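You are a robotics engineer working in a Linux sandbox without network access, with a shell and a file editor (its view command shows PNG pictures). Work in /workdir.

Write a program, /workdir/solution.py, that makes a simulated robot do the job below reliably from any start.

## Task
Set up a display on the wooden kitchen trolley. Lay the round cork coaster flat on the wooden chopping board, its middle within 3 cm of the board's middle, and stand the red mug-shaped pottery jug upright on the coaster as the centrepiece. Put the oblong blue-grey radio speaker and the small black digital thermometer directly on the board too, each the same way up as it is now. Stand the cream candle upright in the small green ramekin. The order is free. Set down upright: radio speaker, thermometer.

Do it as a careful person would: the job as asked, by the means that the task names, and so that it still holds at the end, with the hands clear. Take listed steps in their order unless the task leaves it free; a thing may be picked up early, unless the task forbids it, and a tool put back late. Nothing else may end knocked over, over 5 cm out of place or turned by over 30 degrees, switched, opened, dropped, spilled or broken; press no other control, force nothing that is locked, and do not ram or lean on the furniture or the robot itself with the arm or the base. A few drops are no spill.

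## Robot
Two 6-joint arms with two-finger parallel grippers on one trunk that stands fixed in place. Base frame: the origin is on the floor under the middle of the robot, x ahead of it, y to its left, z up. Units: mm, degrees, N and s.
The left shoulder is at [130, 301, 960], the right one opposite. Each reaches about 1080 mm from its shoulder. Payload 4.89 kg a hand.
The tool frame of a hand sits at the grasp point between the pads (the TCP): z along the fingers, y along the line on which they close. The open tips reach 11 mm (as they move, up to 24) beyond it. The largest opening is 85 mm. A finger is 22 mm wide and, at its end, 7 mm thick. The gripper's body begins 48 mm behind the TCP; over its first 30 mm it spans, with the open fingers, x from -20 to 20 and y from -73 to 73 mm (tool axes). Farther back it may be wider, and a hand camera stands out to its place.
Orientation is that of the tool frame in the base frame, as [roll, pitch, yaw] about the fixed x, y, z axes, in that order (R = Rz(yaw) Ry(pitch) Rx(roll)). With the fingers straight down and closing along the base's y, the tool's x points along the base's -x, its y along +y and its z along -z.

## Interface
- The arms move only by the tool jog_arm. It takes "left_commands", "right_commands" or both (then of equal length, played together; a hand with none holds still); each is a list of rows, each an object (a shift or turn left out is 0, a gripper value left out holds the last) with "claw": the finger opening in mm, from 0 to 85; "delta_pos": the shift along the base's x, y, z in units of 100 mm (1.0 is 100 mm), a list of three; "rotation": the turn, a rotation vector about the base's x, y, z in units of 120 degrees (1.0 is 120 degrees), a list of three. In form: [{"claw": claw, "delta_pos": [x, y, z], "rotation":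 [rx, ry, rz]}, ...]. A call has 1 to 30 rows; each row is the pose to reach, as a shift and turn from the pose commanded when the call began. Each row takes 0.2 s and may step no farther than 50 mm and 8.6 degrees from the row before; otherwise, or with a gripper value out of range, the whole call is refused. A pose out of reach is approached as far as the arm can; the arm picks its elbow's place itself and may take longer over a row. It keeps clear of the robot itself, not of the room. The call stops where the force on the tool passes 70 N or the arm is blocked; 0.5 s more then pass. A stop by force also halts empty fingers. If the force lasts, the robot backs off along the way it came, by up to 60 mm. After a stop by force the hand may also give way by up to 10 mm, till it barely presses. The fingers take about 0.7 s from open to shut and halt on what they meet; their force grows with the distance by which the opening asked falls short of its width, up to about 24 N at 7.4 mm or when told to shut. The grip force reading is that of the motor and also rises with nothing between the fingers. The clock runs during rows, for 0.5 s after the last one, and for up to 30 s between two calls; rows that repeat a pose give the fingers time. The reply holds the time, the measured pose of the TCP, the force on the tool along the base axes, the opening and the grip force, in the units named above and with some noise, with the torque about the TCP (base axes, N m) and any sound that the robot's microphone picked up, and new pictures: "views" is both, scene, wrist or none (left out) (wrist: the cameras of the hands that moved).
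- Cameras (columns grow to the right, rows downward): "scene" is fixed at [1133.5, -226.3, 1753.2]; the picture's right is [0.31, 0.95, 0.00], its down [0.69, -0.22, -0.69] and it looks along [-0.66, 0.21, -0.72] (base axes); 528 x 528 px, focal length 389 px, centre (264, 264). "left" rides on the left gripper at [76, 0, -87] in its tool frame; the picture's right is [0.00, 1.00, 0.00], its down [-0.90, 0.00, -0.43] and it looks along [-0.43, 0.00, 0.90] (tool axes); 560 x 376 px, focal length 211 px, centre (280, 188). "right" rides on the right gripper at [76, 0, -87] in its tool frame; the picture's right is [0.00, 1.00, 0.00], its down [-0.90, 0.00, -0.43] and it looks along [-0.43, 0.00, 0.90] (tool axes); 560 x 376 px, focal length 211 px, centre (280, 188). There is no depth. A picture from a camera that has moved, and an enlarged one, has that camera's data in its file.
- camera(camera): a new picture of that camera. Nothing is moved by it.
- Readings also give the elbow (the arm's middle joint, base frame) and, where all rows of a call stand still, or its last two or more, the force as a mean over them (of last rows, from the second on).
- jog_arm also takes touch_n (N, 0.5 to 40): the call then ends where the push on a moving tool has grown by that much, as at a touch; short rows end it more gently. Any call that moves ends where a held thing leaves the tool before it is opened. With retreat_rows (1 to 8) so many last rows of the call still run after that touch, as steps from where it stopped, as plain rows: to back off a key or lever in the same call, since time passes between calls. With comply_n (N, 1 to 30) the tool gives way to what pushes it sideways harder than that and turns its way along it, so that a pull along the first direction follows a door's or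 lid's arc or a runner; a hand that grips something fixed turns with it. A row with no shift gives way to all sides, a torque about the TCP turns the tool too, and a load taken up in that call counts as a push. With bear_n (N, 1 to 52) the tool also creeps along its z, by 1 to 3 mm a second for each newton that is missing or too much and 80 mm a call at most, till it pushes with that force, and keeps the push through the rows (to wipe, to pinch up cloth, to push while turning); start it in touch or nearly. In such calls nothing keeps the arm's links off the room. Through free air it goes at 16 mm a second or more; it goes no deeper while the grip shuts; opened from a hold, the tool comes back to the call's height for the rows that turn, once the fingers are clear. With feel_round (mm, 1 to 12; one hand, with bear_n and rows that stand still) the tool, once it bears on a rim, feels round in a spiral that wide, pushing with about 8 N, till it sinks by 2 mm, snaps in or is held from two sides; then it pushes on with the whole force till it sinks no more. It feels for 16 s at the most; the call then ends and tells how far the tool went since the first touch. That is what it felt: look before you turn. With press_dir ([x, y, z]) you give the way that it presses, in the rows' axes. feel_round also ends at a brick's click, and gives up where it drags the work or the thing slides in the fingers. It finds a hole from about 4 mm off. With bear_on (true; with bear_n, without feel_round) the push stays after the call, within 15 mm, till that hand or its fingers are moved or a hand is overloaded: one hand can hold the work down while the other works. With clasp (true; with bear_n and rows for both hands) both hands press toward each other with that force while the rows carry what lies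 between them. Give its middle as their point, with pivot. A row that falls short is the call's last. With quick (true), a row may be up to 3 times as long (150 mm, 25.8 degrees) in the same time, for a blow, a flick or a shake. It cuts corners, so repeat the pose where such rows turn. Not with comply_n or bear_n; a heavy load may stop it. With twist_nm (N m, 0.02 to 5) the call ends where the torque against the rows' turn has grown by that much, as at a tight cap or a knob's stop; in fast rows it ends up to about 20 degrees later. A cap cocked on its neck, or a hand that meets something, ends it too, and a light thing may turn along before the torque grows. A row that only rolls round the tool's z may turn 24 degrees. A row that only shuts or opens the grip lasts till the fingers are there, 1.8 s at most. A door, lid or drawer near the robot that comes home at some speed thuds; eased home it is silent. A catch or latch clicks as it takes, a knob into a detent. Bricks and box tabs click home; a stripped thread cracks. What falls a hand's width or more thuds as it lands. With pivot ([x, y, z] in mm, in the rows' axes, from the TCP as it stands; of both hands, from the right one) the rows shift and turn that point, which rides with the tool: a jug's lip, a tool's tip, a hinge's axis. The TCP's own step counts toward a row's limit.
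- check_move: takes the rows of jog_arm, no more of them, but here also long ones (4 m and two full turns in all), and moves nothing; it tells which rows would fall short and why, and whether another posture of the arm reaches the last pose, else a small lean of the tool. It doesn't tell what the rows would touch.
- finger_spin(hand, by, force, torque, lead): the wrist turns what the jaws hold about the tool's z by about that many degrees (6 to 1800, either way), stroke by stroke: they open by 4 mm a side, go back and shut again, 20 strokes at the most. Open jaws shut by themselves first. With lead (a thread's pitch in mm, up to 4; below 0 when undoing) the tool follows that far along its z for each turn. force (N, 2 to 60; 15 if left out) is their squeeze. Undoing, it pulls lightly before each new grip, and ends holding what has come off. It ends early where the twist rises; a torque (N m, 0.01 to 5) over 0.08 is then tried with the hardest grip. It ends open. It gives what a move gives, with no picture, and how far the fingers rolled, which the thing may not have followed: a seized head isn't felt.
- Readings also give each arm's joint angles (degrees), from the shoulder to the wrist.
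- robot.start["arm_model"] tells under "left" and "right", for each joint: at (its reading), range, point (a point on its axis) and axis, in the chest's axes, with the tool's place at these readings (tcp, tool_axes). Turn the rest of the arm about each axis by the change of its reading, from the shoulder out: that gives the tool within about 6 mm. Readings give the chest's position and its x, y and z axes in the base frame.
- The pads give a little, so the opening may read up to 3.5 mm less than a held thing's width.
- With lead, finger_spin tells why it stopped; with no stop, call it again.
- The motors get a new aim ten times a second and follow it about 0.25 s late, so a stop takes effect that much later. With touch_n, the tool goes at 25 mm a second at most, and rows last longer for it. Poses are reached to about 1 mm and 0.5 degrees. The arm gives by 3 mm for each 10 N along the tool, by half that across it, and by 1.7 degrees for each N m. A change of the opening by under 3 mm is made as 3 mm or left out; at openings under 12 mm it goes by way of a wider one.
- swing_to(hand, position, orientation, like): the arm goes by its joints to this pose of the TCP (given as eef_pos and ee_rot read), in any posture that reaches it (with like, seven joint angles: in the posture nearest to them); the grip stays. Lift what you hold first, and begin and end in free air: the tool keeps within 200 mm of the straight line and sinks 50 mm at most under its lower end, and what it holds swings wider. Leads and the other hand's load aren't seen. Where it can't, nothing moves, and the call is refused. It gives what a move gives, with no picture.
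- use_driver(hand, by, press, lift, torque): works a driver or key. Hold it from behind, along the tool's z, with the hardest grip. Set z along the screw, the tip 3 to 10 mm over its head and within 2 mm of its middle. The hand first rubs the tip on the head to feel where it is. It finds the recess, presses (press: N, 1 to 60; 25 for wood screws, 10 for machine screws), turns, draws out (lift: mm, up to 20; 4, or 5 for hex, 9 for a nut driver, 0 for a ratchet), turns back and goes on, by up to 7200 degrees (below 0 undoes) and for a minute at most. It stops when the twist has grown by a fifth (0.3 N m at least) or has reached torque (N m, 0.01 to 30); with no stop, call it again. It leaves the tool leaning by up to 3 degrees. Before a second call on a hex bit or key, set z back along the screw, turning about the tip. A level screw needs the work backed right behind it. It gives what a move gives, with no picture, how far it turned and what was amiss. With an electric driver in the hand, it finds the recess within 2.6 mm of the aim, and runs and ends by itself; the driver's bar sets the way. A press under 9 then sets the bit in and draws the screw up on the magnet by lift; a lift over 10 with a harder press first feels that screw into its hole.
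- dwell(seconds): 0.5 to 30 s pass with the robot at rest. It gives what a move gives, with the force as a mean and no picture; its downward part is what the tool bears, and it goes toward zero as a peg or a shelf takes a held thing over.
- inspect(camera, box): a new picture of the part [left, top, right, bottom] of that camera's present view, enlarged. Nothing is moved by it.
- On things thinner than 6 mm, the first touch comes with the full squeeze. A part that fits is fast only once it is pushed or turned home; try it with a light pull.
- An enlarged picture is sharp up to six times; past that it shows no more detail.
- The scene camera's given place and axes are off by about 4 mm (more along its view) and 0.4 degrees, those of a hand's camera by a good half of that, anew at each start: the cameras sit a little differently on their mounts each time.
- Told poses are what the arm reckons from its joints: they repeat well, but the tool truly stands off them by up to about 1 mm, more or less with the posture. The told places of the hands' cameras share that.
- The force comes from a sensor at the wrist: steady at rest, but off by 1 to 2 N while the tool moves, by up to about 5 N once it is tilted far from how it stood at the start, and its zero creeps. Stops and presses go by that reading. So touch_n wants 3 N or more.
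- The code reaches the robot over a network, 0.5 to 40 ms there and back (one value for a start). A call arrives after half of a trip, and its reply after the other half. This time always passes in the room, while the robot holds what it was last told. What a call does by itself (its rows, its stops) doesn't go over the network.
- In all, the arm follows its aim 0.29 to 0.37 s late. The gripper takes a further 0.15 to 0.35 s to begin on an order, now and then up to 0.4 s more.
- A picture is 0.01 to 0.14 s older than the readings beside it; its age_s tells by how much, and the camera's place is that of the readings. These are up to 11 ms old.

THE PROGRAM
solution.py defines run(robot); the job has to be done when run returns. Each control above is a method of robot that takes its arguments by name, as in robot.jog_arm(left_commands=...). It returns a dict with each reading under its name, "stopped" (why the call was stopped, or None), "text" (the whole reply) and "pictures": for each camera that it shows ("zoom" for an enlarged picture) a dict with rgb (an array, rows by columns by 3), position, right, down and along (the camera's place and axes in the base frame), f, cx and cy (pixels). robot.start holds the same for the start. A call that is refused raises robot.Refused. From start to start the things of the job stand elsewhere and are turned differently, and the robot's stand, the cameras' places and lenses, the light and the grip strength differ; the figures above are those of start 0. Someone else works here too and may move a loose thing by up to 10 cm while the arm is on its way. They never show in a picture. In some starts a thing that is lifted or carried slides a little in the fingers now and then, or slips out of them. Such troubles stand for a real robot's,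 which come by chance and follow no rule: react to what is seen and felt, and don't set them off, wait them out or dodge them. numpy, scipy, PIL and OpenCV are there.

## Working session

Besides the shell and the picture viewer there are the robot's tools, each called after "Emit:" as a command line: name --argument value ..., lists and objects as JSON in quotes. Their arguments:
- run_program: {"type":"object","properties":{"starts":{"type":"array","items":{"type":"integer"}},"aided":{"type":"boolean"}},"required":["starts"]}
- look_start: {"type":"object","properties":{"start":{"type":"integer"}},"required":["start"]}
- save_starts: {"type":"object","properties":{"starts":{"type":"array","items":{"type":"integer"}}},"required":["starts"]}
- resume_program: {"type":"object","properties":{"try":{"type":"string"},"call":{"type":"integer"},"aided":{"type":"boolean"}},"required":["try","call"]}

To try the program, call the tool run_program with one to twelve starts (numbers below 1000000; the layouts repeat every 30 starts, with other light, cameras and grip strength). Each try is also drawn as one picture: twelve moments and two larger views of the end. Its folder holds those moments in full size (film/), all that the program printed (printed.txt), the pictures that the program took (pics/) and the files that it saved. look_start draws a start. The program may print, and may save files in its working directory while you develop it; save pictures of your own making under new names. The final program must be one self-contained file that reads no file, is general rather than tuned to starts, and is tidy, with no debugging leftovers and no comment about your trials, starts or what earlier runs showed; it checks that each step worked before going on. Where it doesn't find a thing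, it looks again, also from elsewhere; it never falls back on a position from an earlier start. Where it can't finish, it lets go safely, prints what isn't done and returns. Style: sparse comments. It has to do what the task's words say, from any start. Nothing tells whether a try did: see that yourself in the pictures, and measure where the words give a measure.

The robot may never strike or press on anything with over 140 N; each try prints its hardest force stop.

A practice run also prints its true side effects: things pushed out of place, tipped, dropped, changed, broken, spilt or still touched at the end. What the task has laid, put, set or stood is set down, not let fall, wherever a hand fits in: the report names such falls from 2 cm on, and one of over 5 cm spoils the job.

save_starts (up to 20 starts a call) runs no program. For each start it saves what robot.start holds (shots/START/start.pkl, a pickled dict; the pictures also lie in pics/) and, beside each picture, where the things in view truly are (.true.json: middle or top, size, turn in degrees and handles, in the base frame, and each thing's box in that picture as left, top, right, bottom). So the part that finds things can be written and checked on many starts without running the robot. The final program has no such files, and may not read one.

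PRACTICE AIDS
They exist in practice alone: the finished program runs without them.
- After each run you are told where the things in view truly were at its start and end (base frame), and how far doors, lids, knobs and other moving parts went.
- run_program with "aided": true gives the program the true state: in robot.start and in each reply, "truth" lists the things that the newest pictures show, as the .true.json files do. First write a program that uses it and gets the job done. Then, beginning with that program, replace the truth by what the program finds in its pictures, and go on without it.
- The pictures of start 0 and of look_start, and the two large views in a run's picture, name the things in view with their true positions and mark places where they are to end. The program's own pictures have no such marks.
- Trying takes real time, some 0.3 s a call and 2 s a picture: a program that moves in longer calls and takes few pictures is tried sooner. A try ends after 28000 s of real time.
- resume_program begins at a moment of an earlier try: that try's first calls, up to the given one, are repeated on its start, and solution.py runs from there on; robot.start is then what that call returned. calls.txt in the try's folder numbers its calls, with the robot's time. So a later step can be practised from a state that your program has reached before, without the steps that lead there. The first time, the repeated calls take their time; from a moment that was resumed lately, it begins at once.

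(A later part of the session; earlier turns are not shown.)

```bash
cd /workdir; cat src/a_head.py src/b_things.py src/c_vision.py
```

```text
"""Set up a display on the kitchen trolley: coaster, jug, speaker and thermometer on the board, candle in the ramekin.

The left hand looks, drags and carries from above. The coaster is wider than the jaws, so it is dragged over the
trolley's front edge, where the right hand takes it by its faces. Units: mm, degrees, N.
"""
from dataclasses import dataclass, field, replace

import cv2
import numpy as np
from scipy.optimize import least_squares
from scipy.spatial.transform import Rotation

UP = np.array([0.0, 0.0, 1.0])
TOP = 900.0
GROOVE_INSET, RIM_INSET = 20.0, 3.0
RAMEKIN_FLOOR = 6.0
WOOD, BOARD_TONE, RAW_BOARD_TONE = np.float32([(0.84, 0.74, 0.57), (0.86, 0.79, 0.64), (0.91, 0.86, 0.76)])
TONES = {"coaster": np.float32([0.8, 0.64, 0.42]), "candle": np.float32([0.86, 0.83, 0.74])}
CELL = 2.0
GRID = np.stack(np.meshgrid(np.arange(160, 1000, CELL), np.arange(-100, 720, CELL), indexing="ij"), -1)
FLOOR = np.dstack([GRID, np.zeros(GRID.shape[:2])])
EVERYWHERE = np.ones(GRID.shape[:2], bool)
MIDDLE = np.linalg.norm(GRID - (530, 230), axis=-1) < 120

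ORDER = ("candle", "coaster", "thermometer", "speaker", "jug")
BASES = {"jug": "coaster", "candle": "ramekin"}
FAR_REACHES, NEAR_REACHES = (12, 9, 6, 4, 2.5, 2.5), (5, 4, 2.5, 2.5)
PLAUSIBLE = 0.3
CONVINCING = {"jug": 0.45, "ramekin": 0.45, "speaker": 0.45, "coaster": 0.5, "candle": 0.35, "thermometer": 0.35}

CRUISE = 1075.0
HEADROOM = 16.0
STRIDE = 28.0
PARK = np.array([450.0, -400.0, 1200.0])
SURVEY_HEIGHT = 1300.0
STATIONS = (((400, 305, 180), (680, 305, 180)), ((570, 200, 90), (570, 430, 270)),
            ((380, 130, 135), (420, 470, 225), (660, 130, 135), (660, 450, 225)))
WIDE, CLOSE, NEAR = (120, 0, 440, 215), (130, 60, 430, 262), (24, 0, 536, 344)
PALM_EDGE = np.array([37.0, 0.0, -62.0])
OVERHANG_INSET = 15.0
PINCH_AZIMUTH, PINCH_DEPTH = 68.0, 22.0


def heading(angle):
    return np.array([np.cos(np.radians(angle)), np.sin(np.radians(angle)), 0.0])


def bearing(v):
    return float(np.degrees(np.arctan2(v[1], v[0])))


def at_height(point, z):
    return np.array([point[0], point[1], z], float)


def wrap(angle, period=360.0):
    return (angle + period / 2) % period - period / 2


def turn(axis, angle):
    return Rotation.from_rotvec(np.asarray(axis, float) * angle, degrees=True).as_matrix()


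def ring(radius, z, n=36):
    a = np.linspace(0, 2 * np.pi, n, endpoint=False)
    return np.c_[radius * np.cos(a), radius * np.sin(a), np.full(n, float(z))]


def ramp(x, zero, one):
    return np.clip((x - zero) / (one - zero), 0, 1)


# ---------------------------------------------------------------- things

@dataclass(frozen=True)
class Shape:
    """A rounded box or an upright cylinder ("disc")."""
    kind: str
    size: tuple
    rounding: float = 0.0

    def points(self):
        x, _, z = self.size
        if self.kind == "disc":
            return np.vstack([ring(x / 2 - self.rounding, 0), ring(x / 2, z)])
        r = self.rounding
        ball = np.vstack([ring(np.cos(a), np.sin(a), 16) for a in np.radians(np.arange(-90, 91, 22.5))])
        core = np.array([[i, j, k] for i in (-1, 1) for j in (-1, 1) for k in (-1, 1)]) * (np.array(self.size) / 2 - r)
        return np.vstack([c + r * ball[(ball * c >= -1e-6).all(1)] for c in core]) + UP * z / 2


SHAPES = {
    "trolley": Shape("box", (555, 490, 0.1)),
    "board": Shape("box", (400, 274, 18), 2),
    "coaster": Shape("disc", (100, 100, 5)),
    "jug": Shape("disc", (69, 69, 100), 2),
    "candle": Shape("disc", (50, 50, 100)),
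    "ramekin": Shape("disc", (85, 85, 44), 4),
    "speaker": Shape("box", (170, 55, 62), 18),
    "thermometer": Shape("box", (56, 22, 55), 3),
    "tin": Shape("disc", (84, 84, 146)),
    "onion": Shape("disc", (62, 62, 62)),
}
POINTS = {}
HANDLE = np.array([[r, 0, z] for r, z in ((44, 90), (52, 90), (60, 90), (68, 86), (70, 72), (70, 58), (68, 44),
                                          (60, 34), (50, 32))], float)
WICK = np.vstack([ring(1.2, 97), ring(1.2, 112)])


@dataclass
class Thing:
    name: str
    shape: Shape
    foot: np.ndarray
    yaw: float = 0.0
    score: float = 0.0
    lean: np.ndarray = field(default_factory=lambda: np.eye(3))

    @property
    def axes(self):
        return self.lean @ turn(UP, self.yaw)

    @property
    def tilt(self):
        return float(np.degrees(np.arccos(np.clip(self.lean[2, 2], -1, 1))))

    @property
    def top(self):
        return self.foot[2] + self.shape.size[2]

    def world(self, local):
        return np.asarray(local, float) @ self.axes.T + self.foot

    def local(self, points):
        return (points - self.foot) @ self.axes

    def points(self):
        if self.shape not in POINTS:
            POINTS[self.shape] = self.shape.points()
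        return self.world(POINTS[self.shape])

    def marks(self):
        """Points whose outline shows best in pictures: the board's groove, the ramekin's rim, else the whole body."""
        corner = np.array(self.shape.size) * [0.5, 0.5, 1]
        if self.name == "board":
            return self.world((corner - [GROOVE_INSET, GROOVE_INSET, 0]) * [[1, 1, 1], [1, -1, 1], [-1, -1, 1], [-1, 1, 1]])
        return self.world(ring(corner[0] - RIM_INSET, corner[2])) if self.name == "ramekin" else self.points()

    def outside(self, points):
        """Signed distance of points from the footprint, seen from above."""
        p = ((points - self.foot) @ turn(UP, self.yaw))[..., :2]
        half = np.array(self.shape.size[:2]) / 2
        if self.shape.kind == "disc":
            return np.linalg.norm(p, axis=-1) - half[0]
        q = np.abs(p) - half
        return np.linalg.norm(np.maximum(q, 0), axis=-1) + np.minimum(q.max(-1), 0)

    def distance(self, points):
        """Signed distance of points from the column under the thing's top."""
        side, above = self.outside(points), points[..., 2] - self.top
        return np.hypot(np.maximum(side, 0), np.maximum(above, 0)) + np.minimum(np.maximum(side, above), 0)

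    def parts(self):
        if self.name != "jug":
            return [self]
        return [self, Thing("handle", Shape("box", (46, 12, 96)), self.world([53, 0, 0]), self.yaw)]

    def shifted(self, step):
        return replace(self, foot=self.foot + [step[0], step[1], 0], yaw=self.yaw + step[2] * (self.shape.kind != "disc"))

    def posed(self, foot, axes):
        lean = Rotation.align_vectors([axes[:, 2]], [UP])[0].as_matrix()
        return replace(self, foot=foot, yaw=bearing(lean.T @ axes[:, 0]), lean=lean)


SHOULDER = Thing("shoulder", Shape("disc", (130, 130, 135)), np.array([130.0, 301.0, TOP]))


def apart(a, b):
    return float(np.linalg.norm(np.asarray(a)[:2] - np.asarray(b)[:2]))


def tip_reach(gap):
    """How far the fingertips stand beyond the TCP at this opening."""
    return float(np.sqrt(57.5 ** 2 - (gap / 2 - 5.6) ** 2)) - 33.0


def hand_boxes(gap):
    """The hand as boxes (low corner, high corner) in the tool frame."""
    g, t = gap / 2, tip_reach(gap)
    finger = [((-11, g, t - 7), (11, g + 8, t)), ((-11, g, t - 38), (11, g + 14, t - 7)),
              ((-16, g, t - 54), (16, g + 30, t - 36)), ((-20, 10, -95), (20, 62 + gap / 8, t - 62))]
    mirrored = [((a[0], -b[1], a[2]), (b[0], -a[1], b[2])) for a, b in finger]
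    body = [((-38, -40, -150), (38, 40, -62)), ((-58, -17, -108), (-36, 17, -58)), ((60, -22, -112), (94, 22, -76))]
    return finger + mirrored + body


def box_points(low, high, step):
    axes = [np.linspace(a, b, max(2, int(np.ceil((b - a) / step)) + 1)) for a, b in zip(low, high)]
    return np.stack(np.meshgrid(*axes), -1).reshape(-1, 3)


# ---------------------------------------------------------------- vision

@dataclass
class Camera:
    """The left hand's camera: the error of its mount, and the gains that undo its exposure and colour cast."""
    mount: np.ndarray
    gains: np.ndarray = None


def unclipped(rgb, clipped, tone):
    """Fill in the channels that the camera has clipped, as they would be on a thing of this tone."""
    return rgb + clipped * ((rgb / tone).max(-1, keepdims=True) * tone - rgb)


def hsv(rgb):
    return cv2.split(cv2.cvtColor(rgb, cv2.COLOR_RGB2HSV))


class View:
    """A picture from the left hand, balanced on the wood's colour."""

    def __init__(self, picture, tcp, tool, gap, camera):
        self.mount, self.tcp, self.tool = camera.mount, tcp, tool
        self.origin = np.array(picture["position"], float)
        self.axes = np.column_stack([picture[k] for k in ("right", "down", "along")])
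        self.f, self.centre = picture["f"], np.array([picture["cx"], picture["cy"]]) - 0.5
        raw = cv2.GaussianBlur(picture["rgb"].astype(np.float32) / 255, (0, 0), 0.7)
        self.clipped, self.glare = ramp(raw, 0.97, 0.99), ramp(raw.min(2), 0.8, 0.92)
        self.colours = {}
        self.clear = np.ones(raw.shape[:2], np.float32)
        for low, high in hand_boxes(gap)[:8]:
            corners = box_points(np.array(low) - 3, np.array(high) + 3, 1e3)
            corners[:, 1] = np.sign(high[1]) * np.maximum(np.abs(corners[:, 1]), 0.4 * gap)
            corners[:, 2] = np.maximum(corners[:, 2], -60)
            cv2.fillConvexPoly(self.clear, cv2.convexHull(self.project(tcp + corners @ tool.T).astype(np.int32)), 0)
        if camera.gains is None:
            plan, valid = self.plan(raw, TOP)
            board = np.median(plan[valid & MIDDLE], axis=0)
            camera.gains = BOARD_TONE / unclipped(board, board > 0.98, RAW_BOARD_TONE)
        self.rgb = raw * camera.gains
        filled = unclipped(self.rgb, self.clipped, WOOD)
        h, s, v = hsv(filled)
        wood = (h > 24) & (h < 52) & (s > 0.2) & (s < 0.6) & (v > 0.5)
        if wood.mean() > 0.03:
            self.rgb *= WOOD / np.median(filled[wood], axis=0)

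    @property
    def eye(self):
        return self.origin + self.axes @ self.mount[:3]

    def project(self, points):
        p = (points - self.eye) @ (self.axes @ Rotation.from_rotvec(self.mount[3:], degrees=True).as_matrix())
        return self.f * p[..., :2] / np.maximum(p[..., 2:], 1.0) + self.centre

    def sample(self, image, pixels):
        u = np.atleast_2d(pixels).astype(np.float32)
        values = cv2.remap(image, u.reshape(len(u), -1, 2), None, cv2.INTER_LINEAR)
        return values.reshape(u.shape[:-1] + image.shape[2:])

    def plan(self, image, z):
        """The image laid onto the level plane at z, and where that plane is in view."""
        u = self.project(FLOOR + UP * z)
        return self.sample(image, u), self.sample(self.clear, u) > 0.99

    def sees(self, points, others=()):
        seen = self.sample(self.clear, self.project(points)) > 0.99
        for other in others:
            rise = np.linspace(0.1, 1, 8)[:, None] * np.maximum(other.top - points[:, 2], 0)
            rays = (self.eye - points) / (self.eye[2] - points[:, 2:])
            inside = other.outside(points + rise[..., None] * rays).min(0) < 3
            seen &= ~(inside & (points[:, 2] < other.top - 1))
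        return seen

    def colour(self, name):
        """How much each pixel looks like the named thing, from 0 to 1."""
        if name not in self.colours:
            h, s, v = hsv(unclipped(self.rgb, self.clipped, TONES.get(name, WOOD)))

            def hue(middle, full, none):
                return ramp(np.abs(wrap(h - middle)), none, full)

            rules = {
                "jug": lambda: hue(4, 12, 18) * ramp(s, 0.35, 0.5) * ramp(v, 0.02, 0.05),
                "ramekin": lambda: hue(120, 45, 62) * ramp(s, 0.1, 0.17) * ramp(v, 0.04, 0.08),
                "speaker": lambda: (np.maximum(hue(200, 35, 65), ramp(s, 0.14, 0.08)) * ramp(s, 0.4, 0.3)
                                    * ramp(v, 0.22, 0.36) * ramp(v, 0.75, 0.65)),
                "thermometer": lambda: ramp(v, 0.6, 0.5) * ramp(s * v, 0.1, 0.06),
                "candle": lambda: ramp(s, 0.28, 0.17) * ramp(v, 0.55, 0.7),
                "coaster": lambda: (hue(35, 6, 12) * ramp(s, 0.3, 0.4) * ramp(s, 0.68, 0.58) * ramp(v, 0.4, 0.55)
                                    * (1 - self.glare)),
                "tin": lambda: hue(300, 35, 45) * ramp(s, 0.25, 0.4) * ramp(v, 0.1, 0.2),
                "onion": lambda: hue(30, 7, 11) * ramp(s, 0.52, 0.6) * ramp(v, 0.5, 0.65),
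                "wood": lambda: hue(37, 15, 25) * ramp(s, 0.08, 0.16) * ramp(v, 0.4, 0.55),
            }
            self.colours[name] = rules.get(name, rules["wood"])().astype(np.float32)
        return self.colours[name]


def mosaic(views, make):
    """The mean over the views of a plan image, where make(view) gives the image and its valid cells."""
    total, count = 0.0, 0.0
    for view in views:
        image, valid = make(view)
        total, count = total + image * valid, count + valid
    return total / np.maximum(count, 1), count > 0


def edges(image):
    """Edges as complex numbers: their strength squared, at twice the angle of their normal."""
    gx, gy = (cv2.Sobel(image, cv2.CV_32F, *d, scale=0.125) for d in ((0, 1), (1, 0)))
    return (gx * gx - gy * gy).sum(2) + 2j * (gx * gy).sum(2)


def edge_field(view, z):
    image, valid = view.plan(view.rgb, z)
    field = edges(image)
    return field / (np.abs(field) + 0.03 ** 2), cv2.erode(valid.astype(np.uint8), np.ones((5, 5))) > 0


def correlate(image, kernel):
    return cv2.filter2D(image.astype(np.float32), -1, kernel.astype(np.float32), borderType=cv2.BORDER_CONSTANT)


def footprint(shape, yaw):
    """Signed distance from a footprint on a patch of the grid around it."""
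    n = int((np.hypot(*shape.size[:2]) / 2 + 16) / CELL)
    axis = np.arange(-n, n + 1) * CELL
    points = np.stack(np.meshgrid(axis, axis, [0.0], indexing="ij"), -1)[:, :, 0]
    return Thing("", shape, np.zeros(3), yaw).outside(points)


def outline_votes(field, distance, inset=0.0):
    gx, gy = np.gradient(distance)
    weight = np.exp(-0.5 * ((distance + inset) / 2.0) ** 2)
    kernel = weight * np.exp(2j * np.arctan2(gy, gx)) / weight.sum()
    return correlate(field.real, kernel.real) + correlate(field.imag, kernel.imag)


def region_votes(image, distance):
    inside, around = (distance < -2) & (distance > -30), (distance > 3) & (distance < 14)
    return correlate(image, inside / inside.sum() - 0.7 * around / around.sum())


def levels(name):
    """At which shares of its height a thing shows its colour; glazed walls mirror the wood."""
    return {"tin": (0.85,), "onion": (0.5,), "speaker": (0.5, 0.8), "thermometer": (0.1, 0.5, 0.95),
            "candle": (0.6, 1.0)}.get(name, (1.0,))


def candidates(views, name, z, allowed, count, unknown=False):
    """The likeliest places and turns of a thing with its foot at z; cells marked unknown count for nothing."""
    shape = SHAPES[name]
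    height = shape.size[2]
    field = np.where(unknown, 0, mosaic(views, lambda v: edge_field(v, z + height - shape.rounding))[0])

    def solid(view):
        images, valid = zip(*(view.plan(view.colour(name), z + height * k) for k in levels(name)))
        return np.min(images, axis=0), np.all(valid, axis=0)
< truncated lines 361-388 >
...t(corners)
    order = cv2.convexHull(u.astype(np.float32), returnPoints=False).ravel()
    order = np.r_[order, order[0]]
    steps = np.diff(u[order], axis=0)
    run = np.r_[0, np.cumsum(np.linalg.norm(steps, axis=1))]
    at = (np.arange(120) + 0.5) * run[-1] / 120
    points = np.column_stack([np.interp(at, run, corners[order, k]) for k in range(3)])
    along = steps[np.searchsorted(run, at) - 1]
    return points, along[:, ::-1] * [1, -1] / np.linalg.norm(along, axis=1, keepdims=True)


def match_outline(view, thing, reach, others):
    """Outline points of the thing with the picture's edges within reach (mm) of them: points, normals, pixels, weights."""
    points, normals = trace(view, thing.marks())
    seen = view.sees(points, others)
    points, normals = points[seen], normals[seen]
    if not len(points):
        return points, normals, normals, np.zeros(0)
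    start = view.project(points)
    span = max(2.0, reach * view.f / np.linalg.norm(thing.foot + UP * thing.shape.size[2] - view.eye))
    offsets = np.arange(-span - 2, span + 2.01, 0.25)
    line = start[:, None] + offsets[:, None] * normals[:, None]
    across = (normals[:, ::-1] * [1, -1])[:, None]
    profile = np.mean([view.sample(view.rgb, line + k * across) for k in (-2, 0, 2)], axis=0)
    if thing.name == "board":
        grey = profile.mean(2)
        strength = np.maximum(np.minimum(grey[:, :-16], grey[:, 16:]) - grey[:, 8:-8], 0) * 2
    else:
        strength = np.linalg.norm(profile[:, 12:-4] - profile[:, 4:-12], axis=2)
        colour = view.sample(view.colour(thing.name), line)
        strength *= 0.5 + 0.3 * colour[:, :-16] + 0.2 * (colour[:, :-16] - colour[:, 16:])
    offsets = offsets[8:-8]
    best = np.argmax(strength * np.exp(-0.5 * (offsets / span) ** 2), axis=1)
    weights = ramp(strength[np.arange(len(best)), best], 0.008, 0.04)
    return points, normals, start + offsets[best, None] * normals, weights


def misses(view, match, points):
    """By how many mm the points lie off their matched edges."""
    _, normals, pixels, _ = match
    return ((view.project(points) - pixels) * normals).sum(1) * np.linalg.norm(points - view.eye, axis=1) / view.f


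def fit(views, thing, others=(), reaches=FAR_REACHES, calibrate=False):
    """Move a thing till its outline lies on the pictures' edges; its score is the share of the outline that does."""
    mount = views[0].mount
    for reach in reaches:
        matches = [match_outline(view, thing, reach, others) for view in views]
        weights = np.concatenate([m[3] for m in matches])
        if len(weights) < 40:
            return replace(thing, score=0.0)
        local = [thing.local(m[0]) for m in matches]

        def errors(x):
            if calibrate:
                mount[:] = x[3:]
            moved = thing.shifted(x[:3])
            return np.concatenate([misses(v, m, moved.world(p)) for v, m, p in zip(views, matches, local)])

        def cost(x):
            e = errors(x)
            soft = e * np.sqrt(weights / (1 + (e / (0.35 * reach)) ** 2) ** 0.75)
            return np.r_[soft, x[:3] * 0.1, x[3:] / np.array([1, 1, 1, 0.12, 0.12, 0.12])[:len(x) - 3]]

        x = least_squares(cost, np.r_[0.0, 0.0, 0.0, mount if calibrate else []], max_nfev=12).x
        score = float(np.mean(weights * ramp(np.abs(errors(x)), 2.5, 1.2)))
        thing = replace(thing.shifted(x[:3]), score=score)
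    return thing


def colour_share(views, thing, others):
    """How well the thing's colour fills its outline, less half of how well it fills a band around it."""
    inner, outer = [], []
    middle = thing.world(UP * thing.shape.size[2] * 0.7)
    core = thing.world(ring(0.35, levels(thing.name)[0], 120) * thing.shape.size)
    for view in views:
        points, normals = trace(view, thing.marks())
        image = view.colour(thing.name)
        body = np.vstack([middle + k * (points - middle) for k in (0.3, 0.85)] + [core])
        inner += list(view.sample(image, view.project(body))[view.sees(body, others)])
        band = view.project(points) + normals * 7 * view.f / np.linalg.norm(middle - view.eye)
        outer += list(view.sample(image * (1 - view.clipped.min(2)), band)[view.sees(points, others)])
    return np.mean(inner) - 0.5 * np.mean(outer) if len(outer) >= 40 and inner else 0.0


def handle_bearing(views, jug):
    votes = 0.3 * ramp(np.abs(wrap(3.0 * np.arange(120) - jug.yaw)), 10, 0)
    for view in views:
        hull = cv2.convexHull(view.project(jug.points()).astype(np.float32))
        image = view.colour("jug") - 0.4
        image = cv2.fillConvexPoly(image * view.clear, hull.astype(np.int32), 0)
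        image = cv2.polylines(image, [hull.astype(np.int32)], True, 0, 5)
        u = view.project(np.array([replace(jug, yaw=3.0 * k).world(HANDLE) for k in range(120)]))
        votes += view.sample(image, u).sum(1)
    return 3.0 * float(np.argmax(votes + np.roll(votes, 1) + np.roll(votes, -1)))


class Scene:
    """What is known of the trolley and the things on it."""

    def __init__(self):
        self.things = {}

    def __getitem__(self, name):
        return self.things[name]

    def others(self, *names):
        return [part for name, thing in self.things.items() if name not in names + ("trolley",) for part in thing.parts()]

    def support(self, name, place):
        """The height at which the named thing rests at this place."""
        base = BASES.get(name)
        if base in self.things and apart(self[base].foot, place) < 28:
            return self[base].foot[2] + (RAMEKIN_FLOOR if base == "ramekin" else self[base].shape.size[2])
        return self["board"].top if self["board"].outside(np.r_[place[:2], 0]) < 0 else TOP

    def rested(self, thing):
        """The thing as it would rest at its place: level, or for the coaster, leaning on the board's edge."""
        board = self["board"]
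        level = replace(thing, foot=at_height(thing.foot, self.support(thing.name, thing.foot)), lean=np.eye(3))
        out = board.outside(thing.foot)
        if thing.name != "coaster" or not 0 < out < 48:
            return level
        away = board.outside(thing.foot + np.eye(3)) - out
        tilt = np.arctan2(board.shape.size[2], out + 48)
        return replace(level, foot=level.foot + UP * 50 * np.sin(tilt), lean=turn(np.cross(UP, away), np.degrees(tilt)))

    def judge_board(self, views, guess):
        """The groove places the board; its outer edge has to agree."""
        others = self.others("board")
        board = fit(views, guess, others)
        return replace(board, score=(board.score + fit(views, replace(board, name="edge"), others, (3, 3)).score) / 2)

    def find_board(self, views):
        """The groove and the edge look alike, so places one groove's inset apart are weighed against each other."""
        known = self.things.get("board")

        def best_of(guesses):
            return max((self.judge_board(views, guess) for guess in guesses), default=None,
                       key=lambda board: board.score + (0.05 if known and apart(board.foot, known.foot) < 6 else 0))

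        best = best_of(candidates(views, "board", TOP, EVERYWHERE, 3))
        if best is None or best.score < 0.35:
            return False
        best = fit(views, best, self.others("board"), NEAR_REACHES, calibrate=not known)
        steps = GROOVE_INSET * np.array([[0, 0, 0], [1, 0, 0], [-1, 0, 0], [0, 1, 0], [0, -1, 0]])
        best = best_of(replace(best, foot=best.world(step)) for step in steps)
        self.things["board"] = fit(views, best, self.others("board"), NEAR_REACHES, calibrate=not known)
        return True

    def find_trolley(self, views):
        guesses = candidates(views, "trolley", TOP, EVERYWHERE, 2, self["board"].outside(FLOOR) < 10)
        best = max((fit(views, guess, self.others()) for guess in guesses), key=lambda thing: thing.score, default=None)
        if best is None or best.score < 0.3:
            return False
        self.things["trolley"] = best
        return True

    def find_clutter(self, views):
        for name in ("tin", "onion"):
            for thing in candidates(views, name, TOP, self.free_cells(name), 1):
                if thing.score > 0.2:
                    self.things[name] = thing

    def free_cells(self, name):
        free = (self["trolley"].outside(FLOOR) < 0) | (self["board"].outside(FLOOR) < 0)
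        shared = {"jug": ("coaster",), "coaster": ("jug",), "candle": ("ramekin",), "ramekin": ("candle",)}
        for other in self.others(name, "board", "onion", *shared.get(name, ())):
            free &= other.outside(FLOOR) > 4
        return free

    def judge(self, views, guess, reaches=FAR_REACHES):
        """Score a guess by outline and colour. The outline alone does for a covered base or a wholly traced coaster."""
        others = self.others(guess.name)
        thing = fit(views, self.rested(guess), others, reaches)
        if abs(self.rested(thing).foot[2] - thing.foot[2]) > 1:
            thing = fit(views, self.rested(thing), others)
        borne = min(self[base].outside(thing.foot) for base in ("trolley", "board")) < 2
        covered = any(BASES.get(other.name) == thing.name and apart(other.foot, thing.foot) < 28 for other in others)
        plain = ramp(thing.score, 0.7, 0.9) if thing.name == "coaster" else 0
        return replace(thing, score=thing.score * max(colour_share(views, thing, others), 0.7 * max(covered, plain)) * borne)

    def search(self, views, name):
        """Good matches for the named thing anywhere in these views."""
        free, on_board = self.free_cells(name), self["board"].outside(FLOOR) < 0
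        guesses = [self[name]] if name in self.things else []
        guesses += candidates(views, name, TOP, free & ~on_board, 3)
        guesses += candidates(views, name, self["board"].top, free & on_board, 2)
        return [match for match in (self.judge(views, guess) for guess in guesses) if match.score > CONVINCING[name]]

    def locate(self, views, name):
        """Update the named thing from these views; tells whether it was found."""
        matches = [self.judge(views, self[name], NEAR_REACHES)] if name in self.things else []
        if not matches or matches[0].score < 0.7:
            matches += [match for match in self.search(views, name) if not matches or match.score > matches[0].score + 0.1]
        thing = max(matches, key=lambda match: match.score, default=None)
        if thing is None or thing.score < PLAUSIBLE:
            return False
        if name == "jug":
            thing.yaw = handle_bearing(views, thing)
        self.things[name] = thing
        return True

    def update(self, views):
        """Find everything anew, twice over where one thing may hide another; tells whether nothing is missing."""
        if not self.find_board(views) or not ("trolley" in self.things or self.find_trolley(views)):
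            return False
        names = ("jug", "ramekin", "speaker", "candle", "thermometer", "coaster")
        for name in names:
            if not self.locate(views, name):
                self.things.pop(name, None)
        missing = [name for name in names if name not in self.things and not self.locate(views, name)]
        self.find_clutter(views)
        return not missing


def slid(points, slides):
    """Points of the tool frame after slides along its x and z and swings about its y, the line on which the pads close."""
    along, down, swing = np.atleast_2d(slides).T[..., None]
    x, z = points[:, 0] + along, points[:, 2] + down
    cos, sin = np.cos(np.radians(swing)), np.sin(np.radians(swing))
    return np.stack([cos * x + sin * z, np.broadcast_to(points[:, 1], x.shape), cos * z - sin * x], -1)


def ridges(view):
    """Maps of the picture's colour edges, one for each of twelve directions."""
    image = np.log(view.rgb + 0.15)
    field = edges(cv2.GaussianBlur(image - 0.85 * image.mean(2, keepdims=True), (0, 0), 0.8))
    field /= cv2.dilate(np.abs(field), np.ones((7, 7))) + 0.008 ** 2
    return [(ramp((field * np.exp(-2j * np.pi * k / 12)).real, 0.2, 0.7) * view.clear).astype(np.float32) for k in range(12)]


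def widened(maps, spread):
    return np.array([cv2.GaussianBlur(cv2.dilate(m, np.ones((spread, spread))), (0, 0), 0.5 + spread / 4) for m in maps])


def look_up(maps, directions, pixels):
    u = np.clip(np.round(pixels).astype(int), 0, [maps.shape[2] - 1, maps.shape[1] - 1])
    return maps[directions, u[..., 1], u[..., 0]]


class Imprint:
    """The edges of a thing that has just been gripped, in the tool frame. Later pictures show how it has slid."""

    def __init__(self, view, thing, others):
        curves, maps = [thing.points()], widened(ridges(view), 1)
        if thing.shape.kind == "disc":
            curves.append(thing.world(ring(thing.shape.size[0] / 2, thing.shape.size[2])))
        if thing.name == "jug":
            curves.append(thing.world(np.vstack([HANDLE + p for p in box_points((-3, -5, -3), (3, 5, 3), 10)])))
        if thing.name == "candle":
            curves.append(thing.world(WICK))
            maps[:, int(view.project(view.tcp + view.tool @ PALM_EDGE)[1]):] = 0
        points, normals = (np.vstack(part) for part in zip(*(trace(view, curve) for curve in curves)))
        directions = np.round(np.arctan2(normals[:, 0], normals[:, 1]) / np.pi * 12).astype(int) % 12
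        offsets = np.arange(-4, 4.1, 0.2)[:, None]
        lines = points + offsets[..., None] * (normals @ view.axes[:, :2].T)
        strength = look_up(maps, directions, view.project(lines)) * np.exp(-offsets ** 2 / 32)
        weights = strength.max(0) * (0.3 + normals[:, 1] ** 2)
        kept = np.flatnonzero((weights > 0.05) & view.sees(points, others))
        self.points = (lines[strength.argmax(0)[kept], kept] - view.tcp) @ view.tool
        self.directions, self.weights = directions[kept], weights[kept] / weights[kept].sum()
        self.twists = np.arange(-3, 3.1, 0.75) if thing.name == "speaker" else [0]

    def track(self, view, last):
        """The likeliest slide, of those that fit alike the one nearest to the last, and how well it fits."""
        maps = ridges(view)

        def rank(slides, wide, twists):
            """The pads give, so a long thing may also sit twisted by a little."""
            moved = (slid(self.points @ turn(UP, twist), slides) @ view.tool.T for twist in twists)
            fits = np.max([look_up(wide, self.directions, view.project(view.tcp + p)) @ self.weights for p in moved], axis=0)
            change = np.abs(slides - last)
            order = np.argsort(change @ [0.005, 0.001, 0.0015] + 0.06 * (change.max(1) > 3) - fits)
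            return slides[order], fits[order]

        rough = rank(last + box_points((-20, -5, -45), (20, 45, 45), 2.5), widened(maps, 5), [0])[0][:40]
        fine = np.vstack([last, rough])[:, None] + box_points((-1.5,) * 3, (1.5,) * 3, 0.75)
        slides, fits = rank(fine.reshape(-1, 3), widened(maps, 3), self.twists)
        return slides[0], fits[0]
```

```bash
cd /workdir; cat src/d_motion.py src/e_plan.py
```

```text
# ---------------------------------------------------------------- motion

class Trouble(Exception):
    """A step did not go as planned."""


def downward(azimuth):
    """Fingers down, with the camera's side toward the azimuth."""
    x = heading(azimuth)
    return np.column_stack([x, np.cross(-UP, x), -UP])


def sideways(azimuth, tilt):
    """Fingers toward the azimuth, one above the other, pointing down by the tilt."""
    x = heading(azimuth + 90)
    z = turn(x, tilt) @ heading(azimuth)
    return np.column_stack([x, np.cross(z, x), z])


def spin_between(first, second):
    return Rotation.from_matrix(second @ first.T).as_rotvec(degrees=True)


def row(origin, pose):
    return {"delta_pos": ((pose[0] - origin[0]) / 100).tolist(), "rotation": (spin_between(origin[1], pose[1]) / 120).tolist()}


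class Arm:
    """Poses are pairs of the TCP's place and the tool's axes."""

    def __init__(self, robot, name):
        self.robot, self.name, self.reply = robot, name, robot.start

    @property
    def tcp(self):
        return np.array(self.reply[f"{self.name}_eef_pos"], float)

    @property
    def tool(self):
        return Rotation.from_euler("xyz", self.reply[f"{self.name}_ee_rot"], degrees=True).as_matrix()

    @property
    def gap(self):
        return float(self.reply[f"{self.name}_finger_gap"])

    @property
    def azimuth(self):
        return bearing(self.tool[:, 0]) % 360

    def jog(self, rows, **options):
        """Play rows; tells whether they were stopped."""
        self.reply = self.robot.jog_arm(**{f"{self.name}_commands": rows}, **options)
        return bool(self.reply["stopped"])

    def follow(self, poses, step=45.0, **options):
        path = [(self.tcp, self.tool)]
        for tcp, tool in poses:
            start, frame = path[-1]
            spin = spin_between(frame, tool)
            n = int(max(np.linalg.norm(tcp - start) / step, np.linalg.norm(spin) / min(step / 3, 8))) + 1
            path += [(start + (tcp - start) * k / n, turn(spin, k / n) @ frame) for k in range(1, n + 1)]
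        for first in range(0, len(path) - 1, 20):
            origin, *ahead = path[first:first + 21]
            if self.jog([row(origin, pose) for pose in ahead + ahead[-1:] * 2], **options):
                return True
        return False

    def move(self, *poses, step=45.0, slack=2.5):
        tcp, tool = poses[-1]
        for way in (poses, poses[-1:]):
            if self.follow(way, step):
                raise Trouble(f"the {self.name} arm was stopped: {self.reply['stopped']}")
            if np.linalg.norm(self.tcp - tcp) < slack and np.linalg.norm(spin_between(self.tool, tool)) < slack:
                return
        raise Trouble(f"the {self.name} arm fell short of its aim")

    def shift(self, by, step=25.0):
        self.move((self.tcp + by, self.tool), step=step)

    def probe(self, tcp, tool=None, force=4.0):
        """Move slowly toward a place; tells whether something was touched on the way."""
        return self.follow([(tcp, self.tool if tool is None else tool)], 20.0, touch_n=force)

    def set_claw(self, opening):
        self.jog([{"claw": float(opening)}] * 3)

    def fly(self, tcp, azimuth, slack=2.5):
        """Go to a pose with the fingers down, passing above all that stands on the trolley."""
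        start, end = (at_height(p, max(p[2], CRUISE)) for p in (self.tcp, tcp))
        self.move((start, self.tool), ((start + end) / 2, downward((self.azimuth + azimuth) / 2)),
                  (end, downward(azimuth)), (tcp, downward(azimuth)), slack=slack)


# ---------------------------------------------------------------- planning

@dataclass(frozen=True)
class Grip:
    """A hold from above: the hand's turn against the thing's own, and the TCP's height over its foot."""
    turn: float
    width: float
    height: float
    opening: float

    def pose(self, thing):
        return thing.foot + UP * self.height, (thing.yaw + self.turn) % 360


GRIPS = {
    "candle": [Grip(a, 50, z, 72) for a in range(0, 360, 15) for z in (70, 84)],
    "jug": [Grip(a, 69, z, 85) for a in (45, 135, 225, 315) for z in (72, 84)],
    "speaker": [Grip(a, 55, z, gap) for a in (0, 180) for z in (30, 42) for gap in (78, 68)],
    "thermometer": [Grip(a, width, z, width + spare) for a, width in ((0, 22), (90, 56), (180, 22), (270, 56))
                    for z in (33, 46) for spare in (24, 14)],
}


class Load:
    """A thing in the hand: its foot and axes in the tool frame when it was gripped, and how it has slid since."""

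    def __init__(self, thing, grip, view, others):
        self.thing, self.grip, self.imprint = thing, grip, Imprint(view, thing, others)
        self.frame = (thing.world(np.vstack([np.zeros(3), np.eye(3)])) - view.tcp) @ view.tool
        self.slide = np.zeros(3)

    @property
    def pose(self):
        foot, *ends = slid(self.frame, self.slide)[0]
        return foot, (np.array(ends) - foot).T

    @property
    def overlap(self):
        """How far the thing still reaches in between the fingers."""
        return tip_reach(self.grip.width) + self.thing.shape.size[2] - self.grip.height - self.slide[1]

    def at(self, tcp, tool):
        foot, axes = self.pose
        return self.thing.posed(tcp + tool @ foot, tool @ axes)

    def hand_pose(self, thing):
        foot, axes = self.pose
        tool = thing.axes @ axes.T
        return thing.foot - tool @ foot, tool


def hand_points(gap, step=14):
    return np.vstack([box_points(low, high, step) for low, high in hand_boxes(gap)])


def clearance(points, obstacles):
    return min(float(obstacle.distance(points).min()) for obstacle in obstacles)


def underside(thing):
    def sole(part):
        half = np.array(part.shape.size) * [0.5, 0.5, 0]
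        return part.world(np.vstack([ring(half[0] * k, 0, 24) for k in (0.5, 1)]) if part.shape.kind == "disc"
                          else box_points(-half, half, 12))

    return np.vstack([sole(part) for part in thing.parts()])


def hold_merit(thing, grip, obstacles):
    """How roomy, deep and easy on the wrist a hold is, or None where it cannot be had."""
    tcp, azimuth = grip.pose(thing)
    if abs(azimuth - 180) > 120:
        return None
    room = clearance(tcp + hand_points(grip.opening) @ downward(azimuth).T, obstacles)
    if room < 1:
        return None
    return min(room, 12) + 0.3 * min(grip.opening - grip.width, 20) - 0.02 * abs(azimuth - 180) - 0.2 * grip.height


def goals(scene, name):
    """The poses in which the named thing may end, each with how well it suits the display."""
    thing, board = scene[name], scene["board"]
    if name in BASES:
        places = [(scene[BASES[name]].foot, thing.yaw + angle, 0) for angle in range(0, 360, 15)]
    else:
        board = replace(board, yaw=wrap(board.yaw, 180))
        liked = np.array([-140, 0] if name == "speaker" else [145, -70])
        places = [(board.world([x, y, 0]), board.yaw + angle, -0.05 * apart([x, y], liked))
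                  for x in (-148, -138, 138, 148) for y in ((0,) if name == "speaker" else (-70, 0, 70)) for angle in (90, 270)]
    return [(replace(thing, foot=at_height(place, scene.support(name, place)), yaw=yaw), worth) for place, yaw, worth in places]


def resting_places(scene, thing):
    """Level places close by where a held thing can wait."""
    places = []
    for step in box_points([-150, -150, 0], [150, 150, 0], 25):
        board = scene["board"]
        rest = replace(thing, foot=at_height(thing.foot + step, TOP), lean=np.eye(3))
        edge = board.outside(underside(rest))
        if edge.max() < -3:
            rest = replace(rest, foot=at_height(rest.foot, board.top))
        if edge.max() < -3 or (edge.min() > 12 and scene["trolley"].outside(underside(rest)).max() < -3):
            places.append((rest, -0.2 * np.linalg.norm(step) - 0.2 * max(130 - apart(rest.foot, board.foot), 0)))
    return places


def best_place(scene, thing, grip, places):
    """The merit and the pose of the best of these places for a thing held by this grip."""
    obstacles, rated = scene.others(thing.name) + [SHOULDER], []
    for place, worth in places:
        room = clearance(underside(place), [other for other in obstacles if other.name != "board"
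                                            and not (other.name == BASES.get(thing.name) and apart(other.foot, place.foot) < 1)])
        merit = hold_merit(place, grip, obstacles) if room > 8 else None
        if merit is not None:
            swing = abs(grip.pose(place)[1] - grip.pose(thing)[1])
            rated.append((merit + worth + 0.3 * min(room, 35) - 0.03 * swing, place))
    return max(rated, key=lambda pair: pair[0], default=(None, None))


def choose_grip(scene, name):
    """The best grip and goal for the named thing, if there is room for any."""
    thing, rated = scene[name], []
    merits = [(hold_merit(thing, grip, scene.others(name) + [SHOULDER]), grip) for grip in GRIPS[name]]
    for merit, grip in sorted((pair for pair in merits if pair[0] is not None), key=lambda pair: -pair[0])[:8]:
        worth, goal = best_place(scene, thing, grip, goals(scene, name))
        if goal:
            rated.append((merit + 0.5 * worth, grip, goal))
    return max(rated, key=lambda option: option[0])[1:] if rated else None


def lane(scene, trolley):
    """The shortest free way by which the coaster can slide till a third of it stands out over the front edge."""
    foot, half = scene["coaster"].foot, np.array(trolley.shape.size) / 2
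    ends = trolley.world([[x, OVERHANG_INSET - half[1], 0] for x in np.arange(20 - half[0], half[0] - 20, 2)])
    for end in sorted(ends, key=lambda end: apart(end, foot)):
        if all(other.outside(end) > 55 and other.outside(np.linspace(foot, end)).min() > min(52, other.outside(foot) - 2)
               for other in scene.others("coaster")):
            return at_height(end - foot, 0)
    raise Trouble("the coaster has no free way to the trolley's edge")


def route(scene, name, cloud, start, end, swing):
    """A low way over the trolley, in short strides, for a cloud of points that rides with a point and turns by swing.

    Gives the point's places, each with the turn made by then."""
    trolley, obstacles = scene["trolley"], scene.others(name) + [SHOULDER]
    half = np.array(trolley.shape.size) * [0.5, 0.5, 0] - [60, 60, 0]
    lowest = TOP + HEADROOM - cloud[:, 2].min()

    def height(way):
        swept = np.vstack([at_height(p, 0) + cloud @ turn(UP, p[2]).T for p in way])
        z = lowest
        for obstacle in obstacles:
            near = obstacle.outside(swept) < (3 if obstacle is SHOULDER else 10)
            if near.any():
                z = max(z, obstacle.top + HEADROOM - swept[near, 2].min())
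        return z

    first, last = at_height(start, 0), at_height(end, swing)
    vias = sorted(trolley.world(box_points(-half, half, 55)), key=lambda via: apart(start, via) + apart(via, end))
    best, least = None, np.inf
    for via in [(start + end) / 2, *vias]:
        length = apart(start, via) + apart(via, end)
        if length > min(least, apart(start, end) + 250):
            break
        for share in (0.5, 0, 1) if abs(swing) > 20 else (0.5,):
            stops = [first]
            for corner in (at_height(via, swing * share), last):
                strides = np.ceil(max(apart(stops[-1], corner) / STRIDE, abs(corner[2] - stops[-1][2]) / 25, 1))
                stops += list(np.linspace(stops[-1], corner, int(strides) + 1)[1:])
            needs = [height(np.linspace(a, b, 4)) for a, b in zip(stops, stops[1:])]
            heights = np.maximum(needs + needs[-1:], needs[:1] + needs)
            cost = length + 3 * np.maximum(heights - lowest - SHAPES["board"].size[2], 0).sum()
            if cost < least:
                best, least = [(at_height(stop, z), stop[2]) for stop, z in zip(stops, heights)], cost
    return best
```

```bash
cd /workdir; cat src/f_job.py
```

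```text
# ---------------------------------------------------------------- the job

class Job:
    def __init__(self, robot):
        self.robot = robot
        self.left, self.right = Arm(robot, "left"), Arm(robot, "right")
        self.scene = Scene()
        self.camera = Camera(np.zeros(6))
        self.load = self.view = None

    def picture(self, box):
        zoom = self.robot.inspect(camera="left", box=list(box))["pictures"]["zoom"]
        return View(zoom, self.left.tcp, self.left.tool, self.left.gap, self.camera)

    def survey(self, thorough):
        """Look over the whole trolley, from more sides while something is missing."""
        self.left.move((at_height(self.left.tcp, max(self.left.tcp[2], CRUISE)), self.left.tool), step=25, slack=30)
        self.left.set_claw(85)
        views = []
        for number, stations in enumerate(STATIONS):
            for x, y, azimuth in sorted(stations, key=lambda station: apart(station, self.left.tcp)):
                self.left.fly(np.array([x, y, SURVEY_HEIGHT]), azimuth, slack=30)
                views.append(self.picture(WIDE))
            if (number or not thorough) and self.scene.update(views):
                return

    def stays(self, name, box, slack):
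        """Find the named thing anew from where the left hand is; tells whether it is about where it was."""
        before = self.scene[name]
        self.view = self.picture(box)
        if not self.scene.locate([self.view], name):
            raise Trouble(f"the {name} is not where it was expected")
        return apart(before.foot, self.scene[name].foot) < slack and abs(wrap(before.yaw - self.scene[name].yaw)) < 12

    def hover(self, name):
        """Look at the named thing from straight above."""
        for _ in range(4):
            self.left.fly(at_height(self.scene[name].foot, CRUISE) - [30, 0, 0], 180, slack=30)
            if self.stays(name, CLOSE, 25):
                return
        raise Trouble(f"the {name} does not keep its place")

    def reach_for(self, name, grip):
        """Bring the open fingers around the named thing, looking at each stage; tells whether it stayed in place."""
        hand = self.left
        tcp, azimuth = grip.pose(self.scene[name])
        hand.fly(at_height(tcp, CRUISE), azimuth, slack=10)
        hand.set_claw(grip.opening)
        for z, box, slack in ((self.scene[name].top + 40, CLOSE, 10), (tcp[2], NEAR, 7)):
            if not self.stays(name, box, slack):
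                return False
            tcp, azimuth = grip.pose(self.scene[name])
            hand.move((at_height(tcp, hand.tcp[2]), downward(azimuth)), slack=5)
            if hand.probe(at_height(tcp, z), downward(azimuth)):
                raise Trouble(f"the fingers met something on the way down to the {name}")
        return not 0 < fit([self.picture(NEAR)], self.scene[name], self.scene.others(name), NEAR_REACHES).score < 0.5

    def take(self, name):
        """Grip the named thing; gives its goal."""
        hand = self.left
        for _ in range(4):
            plan = choose_grip(self.scene, name)
            if not plan:
                raise Trouble(f"there is no room to take the {name}")
            grip, goal = plan
            if self.reach_for(name, grip):
                break
        else:
            raise Trouble(f"the {name} does not keep its place")
        hand.set_claw(0)
        if abs(hand.gap - grip.width) > 6:
            hand.set_claw(grip.opening)
            raise Trouble(f"the fingers did not close on the {name}")
        thing, across = self.scene[name], hand.tool[:, 1]
        centred = replace(thing, foot=thing.foot - across * (across @ (thing.foot - hand.tcp)), yaw=hand.azimuth - grip.turn)
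        self.load = Load(centred, grip, self.picture(NEAR), self.scene.others(name))
        return goal

    def held(self):
        return self.load.at(self.left.tcp, self.left.tool)

    def check_load(self):
        """Look at the held thing; tells whether it sits in the fingers as it did."""
        load, name = self.load, self.load.thing.name
        self.scene.things[name] = self.held()
        if self.left.gap < load.grip.width - 6:
            self.load = None
            raise Trouble(f"the {name} has slipped out")
        self.view = self.picture(NEAR)
        slide, match = load.imprint.track(self.view, load.slide)
        if match < 0.4 or (np.abs(slide - load.slide) < [4, 3.5, 4.5]).all():
            return True
        load.slide = slide
        return False

    def lift(self, z, least_overlap):
        """Hold the thing upright with its foot at z, however it slides."""
        for _ in range(6):
            if self.load.overlap < least_overlap:
                break
            thing = self.held()
            self.left.move(self.load.hand_pose(replace(thing, foot=at_height(thing.foot, z), lean=np.eye(3))), step=14, slack=6)
            if self.check_load():
                return
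        raise Trouble(f"the {self.load.thing.name} slides too far in the fingers")

    def carry(self, goal, least_overlap):
        """Bring the held thing over its goal, low and upright, looking at it after each stride."""
        thing = replace(self.held(), lean=np.eye(3))
        tcp, tool = self.load.hand_pose(thing)
        cloud = np.vstack([tcp + hand_points(self.load.grip.width, 20) @ tool.T, underside(thing)]) - thing.foot
        swing = self.load.grip.pose(goal)[1] - self.load.grip.pose(thing)[1]
        first, *stops = route(self.scene, thing.name, cloud, thing.foot, goal.foot, swing)
        self.lift(first[0][2], least_overlap)
        for foot, turned in stops:
            pose = self.load.hand_pose(replace(thing, foot=foot, yaw=thing.yaw + turned))
            touched = self.left.probe(*pose, force=6)
            if not self.check_load():
                self.lift(foot[2], least_overlap)
            elif touched or np.linalg.norm(self.left.tcp - pose[0]) > 6:
                raise Trouble(f"the way of the {thing.name} is blocked")

    def set_down(self, goal):
        hand = self.left
        for _ in range(3):
            tcp, tool = self.load.hand_pose(goal)
            hand.move((at_height(tcp, hand.tcp[2]), tool), step=14)
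            touched = hand.probe(tcp - UP * (8 + max(self.load.slide[1], 0)), tool)
            self.check_load()
            thing = self.held()
            if thing.tilt < 10 and thing.foot[2] < goal.foot[2] + (12 if touched else 2):
                self.scene.things[goal.name] = goal
                return self.let_go()
            self.lift(max(thing.foot[2], goal.foot[2]) + HEADROOM, 0)
        raise Trouble(f"the {goal.name} does not come to rest where it should")

    def let_go(self):
        hand, grip, top, self.load = self.left, self.load.grip, self.held().top, None
        hand.set_claw(min(grip.opening, grip.width + 16))
        hand.move((at_height(hand.tcp, max(hand.tcp[2] + 20, top + 40)), hand.tool), step=12, slack=10)

    def put_aside(self):
        """Set the held thing down at a level place close by, or failing that, right where it is."""
        try:
            self.check_load()
            rest = best_place(self.scene, self.held(), self.load.grip, resting_places(self.scene, self.held()))[1]
            if rest:
                if apart(rest.foot, self.held().foot) > 5:
                    self.carry(rest, 0)
                self.set_down(rest)
        finally:
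            if self.load:
                self.left.probe(at_height(self.left.tcp, TOP + self.load.grip.height - 8))
                self.let_go()

    def transfer(self, name):
        goal = self.take(name)
        try:
            for _ in range(3):
                self.carry(goal, 20)
                if name not in BASES:
                    break
                if not self.scene.locate([self.view], BASES[name]):
                    raise Trouble(f"the {BASES[name]} is not where it was expected")
                if BASES[name] in self.unfinished():
                    raise Trouble(f"the {BASES[name]} is out of its place")
                before, goal = goal, replace(goal, foot=at_height(self.scene[BASES[name]].foot, goal.foot[2]))
                if apart(before.foot, goal.foot) < 6:
                    break
            self.set_down(goal)
        finally:
            if self.load:
                self.put_aside()

    def drag_coaster(self, way, ahead, gap=20.0):
        """Press on the coaster, this far ahead of its middle, and slide it along the way, one finger behind the other."""
        coaster, hand = self.scene["coaster"], self.left
        spot = coaster.foot + coaster.lean @ (UP * coaster.shape.size[2] + heading(bearing(way)) * ahead)
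        contact = spot + UP * tip_reach(gap)
        obstacles = self.scene.others("coaster", "board") + [SHOULDER]

        def merit(azimuth):
            points = np.vstack([contact + way * k + hand_points(gap) @ downward(azimuth).T for k in (0, 0.5, 1)])
            askew = abs(wrap(azimuth - bearing(way) - 90, 180))
            return min(clearance(points, obstacles), 15) - 0.15 * askew - 0.01 * abs(azimuth - 180)

        azimuth = max(range(75, 286, 5), key=merit)
        hand.set_claw(gap)
        hand.fly(at_height(contact, CRUISE - 20), azimuth, slack=10)
        if hand.probe(contact + UP * 18):
            raise Trouble("the fingers met something on the way down to the coaster")
        if self.stays("coaster", NEAR, 10):
            level = min(spot[2], self.scene["board"].top + coaster.shape.size[2])
            if not hand.probe(at_height(contact, level + tip_reach(gap) - 6), force=3):
                raise Trouble("the fingers did not come down on the coaster")
            hand.jog([{}] * 4, bear_n=6)
            hand.follow([(hand.tcp + way, hand.tool)], 5.0, bear_n=6)
            hand.follow([(hand.tcp + UP * 10, hand.tool)])
            self.scene.things["coaster"] = replace(coaster, foot=coaster.foot + 0.8 * way)
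        hand.move((hand.tcp + UP * 100, hand.tool), step=25, slack=10)
        hand.set_claw(85)

    def overhang_coaster(self):
        for _ in range(6):
            self.hover("coaster")
            trolley = fit([self.view], self.scene["trolley"], self.scene.others(), reaches=(6, 4, 2.5))
            way = lane(self.scene, trolley)
            length = np.linalg.norm(way)
            if length < 8 and way @ heading(trolley.yaw - 90) < 5:
                return
            self.drag_coaster(way * min(1.2, 1 + 5 / length), -15)
        raise Trouble("the coaster does not slide to the edge")

    def pinch_coaster(self):
        hand, tool = self.right, sideways(PINCH_AZIMUTH, 0)
        ahead = tool[:, 2]

        def pinch():
            return at_height(self.scene["coaster"].foot, TOP + 3) - ahead * (50 - PINCH_DEPTH + tip_reach(0))

        hand.move((pinch() - ahead * 150 + [-100, 0, 150], tool), (pinch() - ahead * 90, tool))
        hand.set_claw(24)
        hand.move((pinch() - ahead * 45, tool), step=20)
        if hand.probe(pinch(), tool) and apart(hand.tcp, pinch()) > 8:
            raise Trouble("the fingers met something on the way to the coaster")
        if not self.stays("coaster", CLOSE, 5):
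            raise Trouble("the coaster has moved")
        hand.set_claw(0)
        if not 2 < hand.gap < 9:
            raise Trouble("the fingers did not close on the coaster")

    def lay_coaster(self):
        """Lower the coaster's far edge onto the board, then let the near edge down on the lower finger."""
        hand, board, ahead = self.right, self.scene["board"], heading(PINCH_AZIMUTH)
        span = 100 - PINCH_DEPTH + tip_reach(0)

        def pose(edge, tilt):
            tool = sideways(PINCH_AZIMUTH, tilt)
            return edge - tool[:, 2] * span, tool

        edge = hand.tcp + ahead * span
        hand.move(*[pose(edge + UP * rise, tilt) for rise, tilt in ((8, 0), (14, 14), (18, 28))], step=10)
        tcp, tool = pose(at_height(board.foot + ahead * 42, board.top + 2.5), 28)
        disc = ring(50, 0)[:, [0, 2, 1]] + [0, 0, span - 50]
        cloud = np.vstack([hand_points(5, 20), disc]) @ tool.T
        hand.move(*[(place, tool) for place, _ in route(self.scene, "coaster", cloud, hand.tcp, tcp, 0)], step=20)
        if not hand.probe(tcp - UP * 9, tool, force=3):
            raise Trouble("the coaster did not touch the board")
        tip = at_height(hand.tcp + tool[:, 2] * tip_reach(0) - ahead * 8, board.top + 8)
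        hand.set_claw(36)
        steep = sideways(PINCH_AZIMUTH, 50)
        hand.move((tip - steep[:, 2] * tip_reach(36) + steep[:, 1] * np.sign(steep[2, 1]) * 18, steep), step=7)
        hand.shift(-ahead * 45, step=6)
        hand.shift(UP * 100)
        self.scene.things["coaster"] = replace(self.scene["coaster"], foot=at_height(board.foot, board.top))

    def park_right(self):
        hand = self.right
        if np.linalg.norm(hand.tcp - PARK) < 30:
            return
        if hand.tcp[2] < TOP + 25:
            hand.set_claw(24)
            hand.shift(-hand.tool[:, 2] * 60)
        hand.move((at_height(hand.tcp, max(hand.tcp[2], CRUISE)), hand.tool), slack=30)
        hand.move(((hand.tcp + PARK) / 2 + [50, 0, 0], hand.tool), (PARK, downward(180)), slack=30)

    def centre_coaster(self):
        """A coaster that leans on the board's edge is pressed level by its raised side and drawn in."""
        board = self.scene["board"]
        for _ in range(7):
            self.hover("coaster")
            coaster = self.scene["coaster"]
            way, out = at_height(board.foot - coaster.foot, 0), board.outside(coaster.foot)
            length = np.linalg.norm(way)
            if length < 10:
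                return
            if coaster.tilt > 1:
                self.drag_coaster(-heading(bearing(coaster.lean @ UP)) * (out + 30), max(out, 25) / 2 + 19, gap=2.0)
            elif out <= 0:
                self.drag_coaster(way * min(1.15, 110 / length), 12)
            else:
                raise Trouble("the coaster is not on the board")

    def place_coaster(self):
        if self.scene["coaster"].foot[2] < TOP + 2:
            self.overhang_coaster()
            try:
                self.pinch_coaster()
                self.left.fly(np.array([500.0, 400.0, SURVEY_HEIGHT]), 180, slack=30)
                self.lay_coaster()
            finally:
                self.park_right()
        self.centre_coaster()

    def unfinished(self):
        """The things that do not yet stand as asked."""
        things = self.scene.things

        def done(name):
            base = BASES.get(name, "board")
            if name not in things or base not in things:
                return False
            if name == "coaster":
                return apart(things[name].foot, things[base].foot) < 22
            if name in BASES:
                return apart(things[name].foot, things[base].foot) < 16 and (name == "candle" or done(base))
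            return things[base].outside(underside(things[name])).max() < -6

        return [name for name in ORDER if not done(name)]

    def next_step(self, tries):
        """The next thing to deal with; one that keeps failing waits for the others."""
        todo = self.unfinished()
        for name in sorted(todo, key=lambda name: tries[name] // 2):
            if (tries[name] < 6 and {name, BASES.get(name, "board"), "trolley"} <= set(self.scene.things)
                    and BASES.get(name) not in todo and (name == "coaster" or choose_grip(self.scene, name))):
                return name
        return None

    def work(self):
        tries, idle = dict.fromkeys(ORDER, 0), 0
        while idle < 3:
            name = None
            try:
                self.park_right()
                self.survey(thorough=idle > 0 or not self.scene.things)
                if not self.unfinished():
                    return
                name = self.next_step(tries)
                if name:
                    tries[name] += 1
                    self.place_coaster() if name == "coaster" else self.transfer(name)
            except (Trouble, self.robot.Refused) as trouble:
                print(f"Looking again: {trouble}.")
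            idle = 0 if name else idle + 1


def run(robot):
    job = Job(robot)
    job.work()
    todo = job.unfinished()
    print("Not done: " + ", ".join(todo) if todo else "The display is set up.")
```

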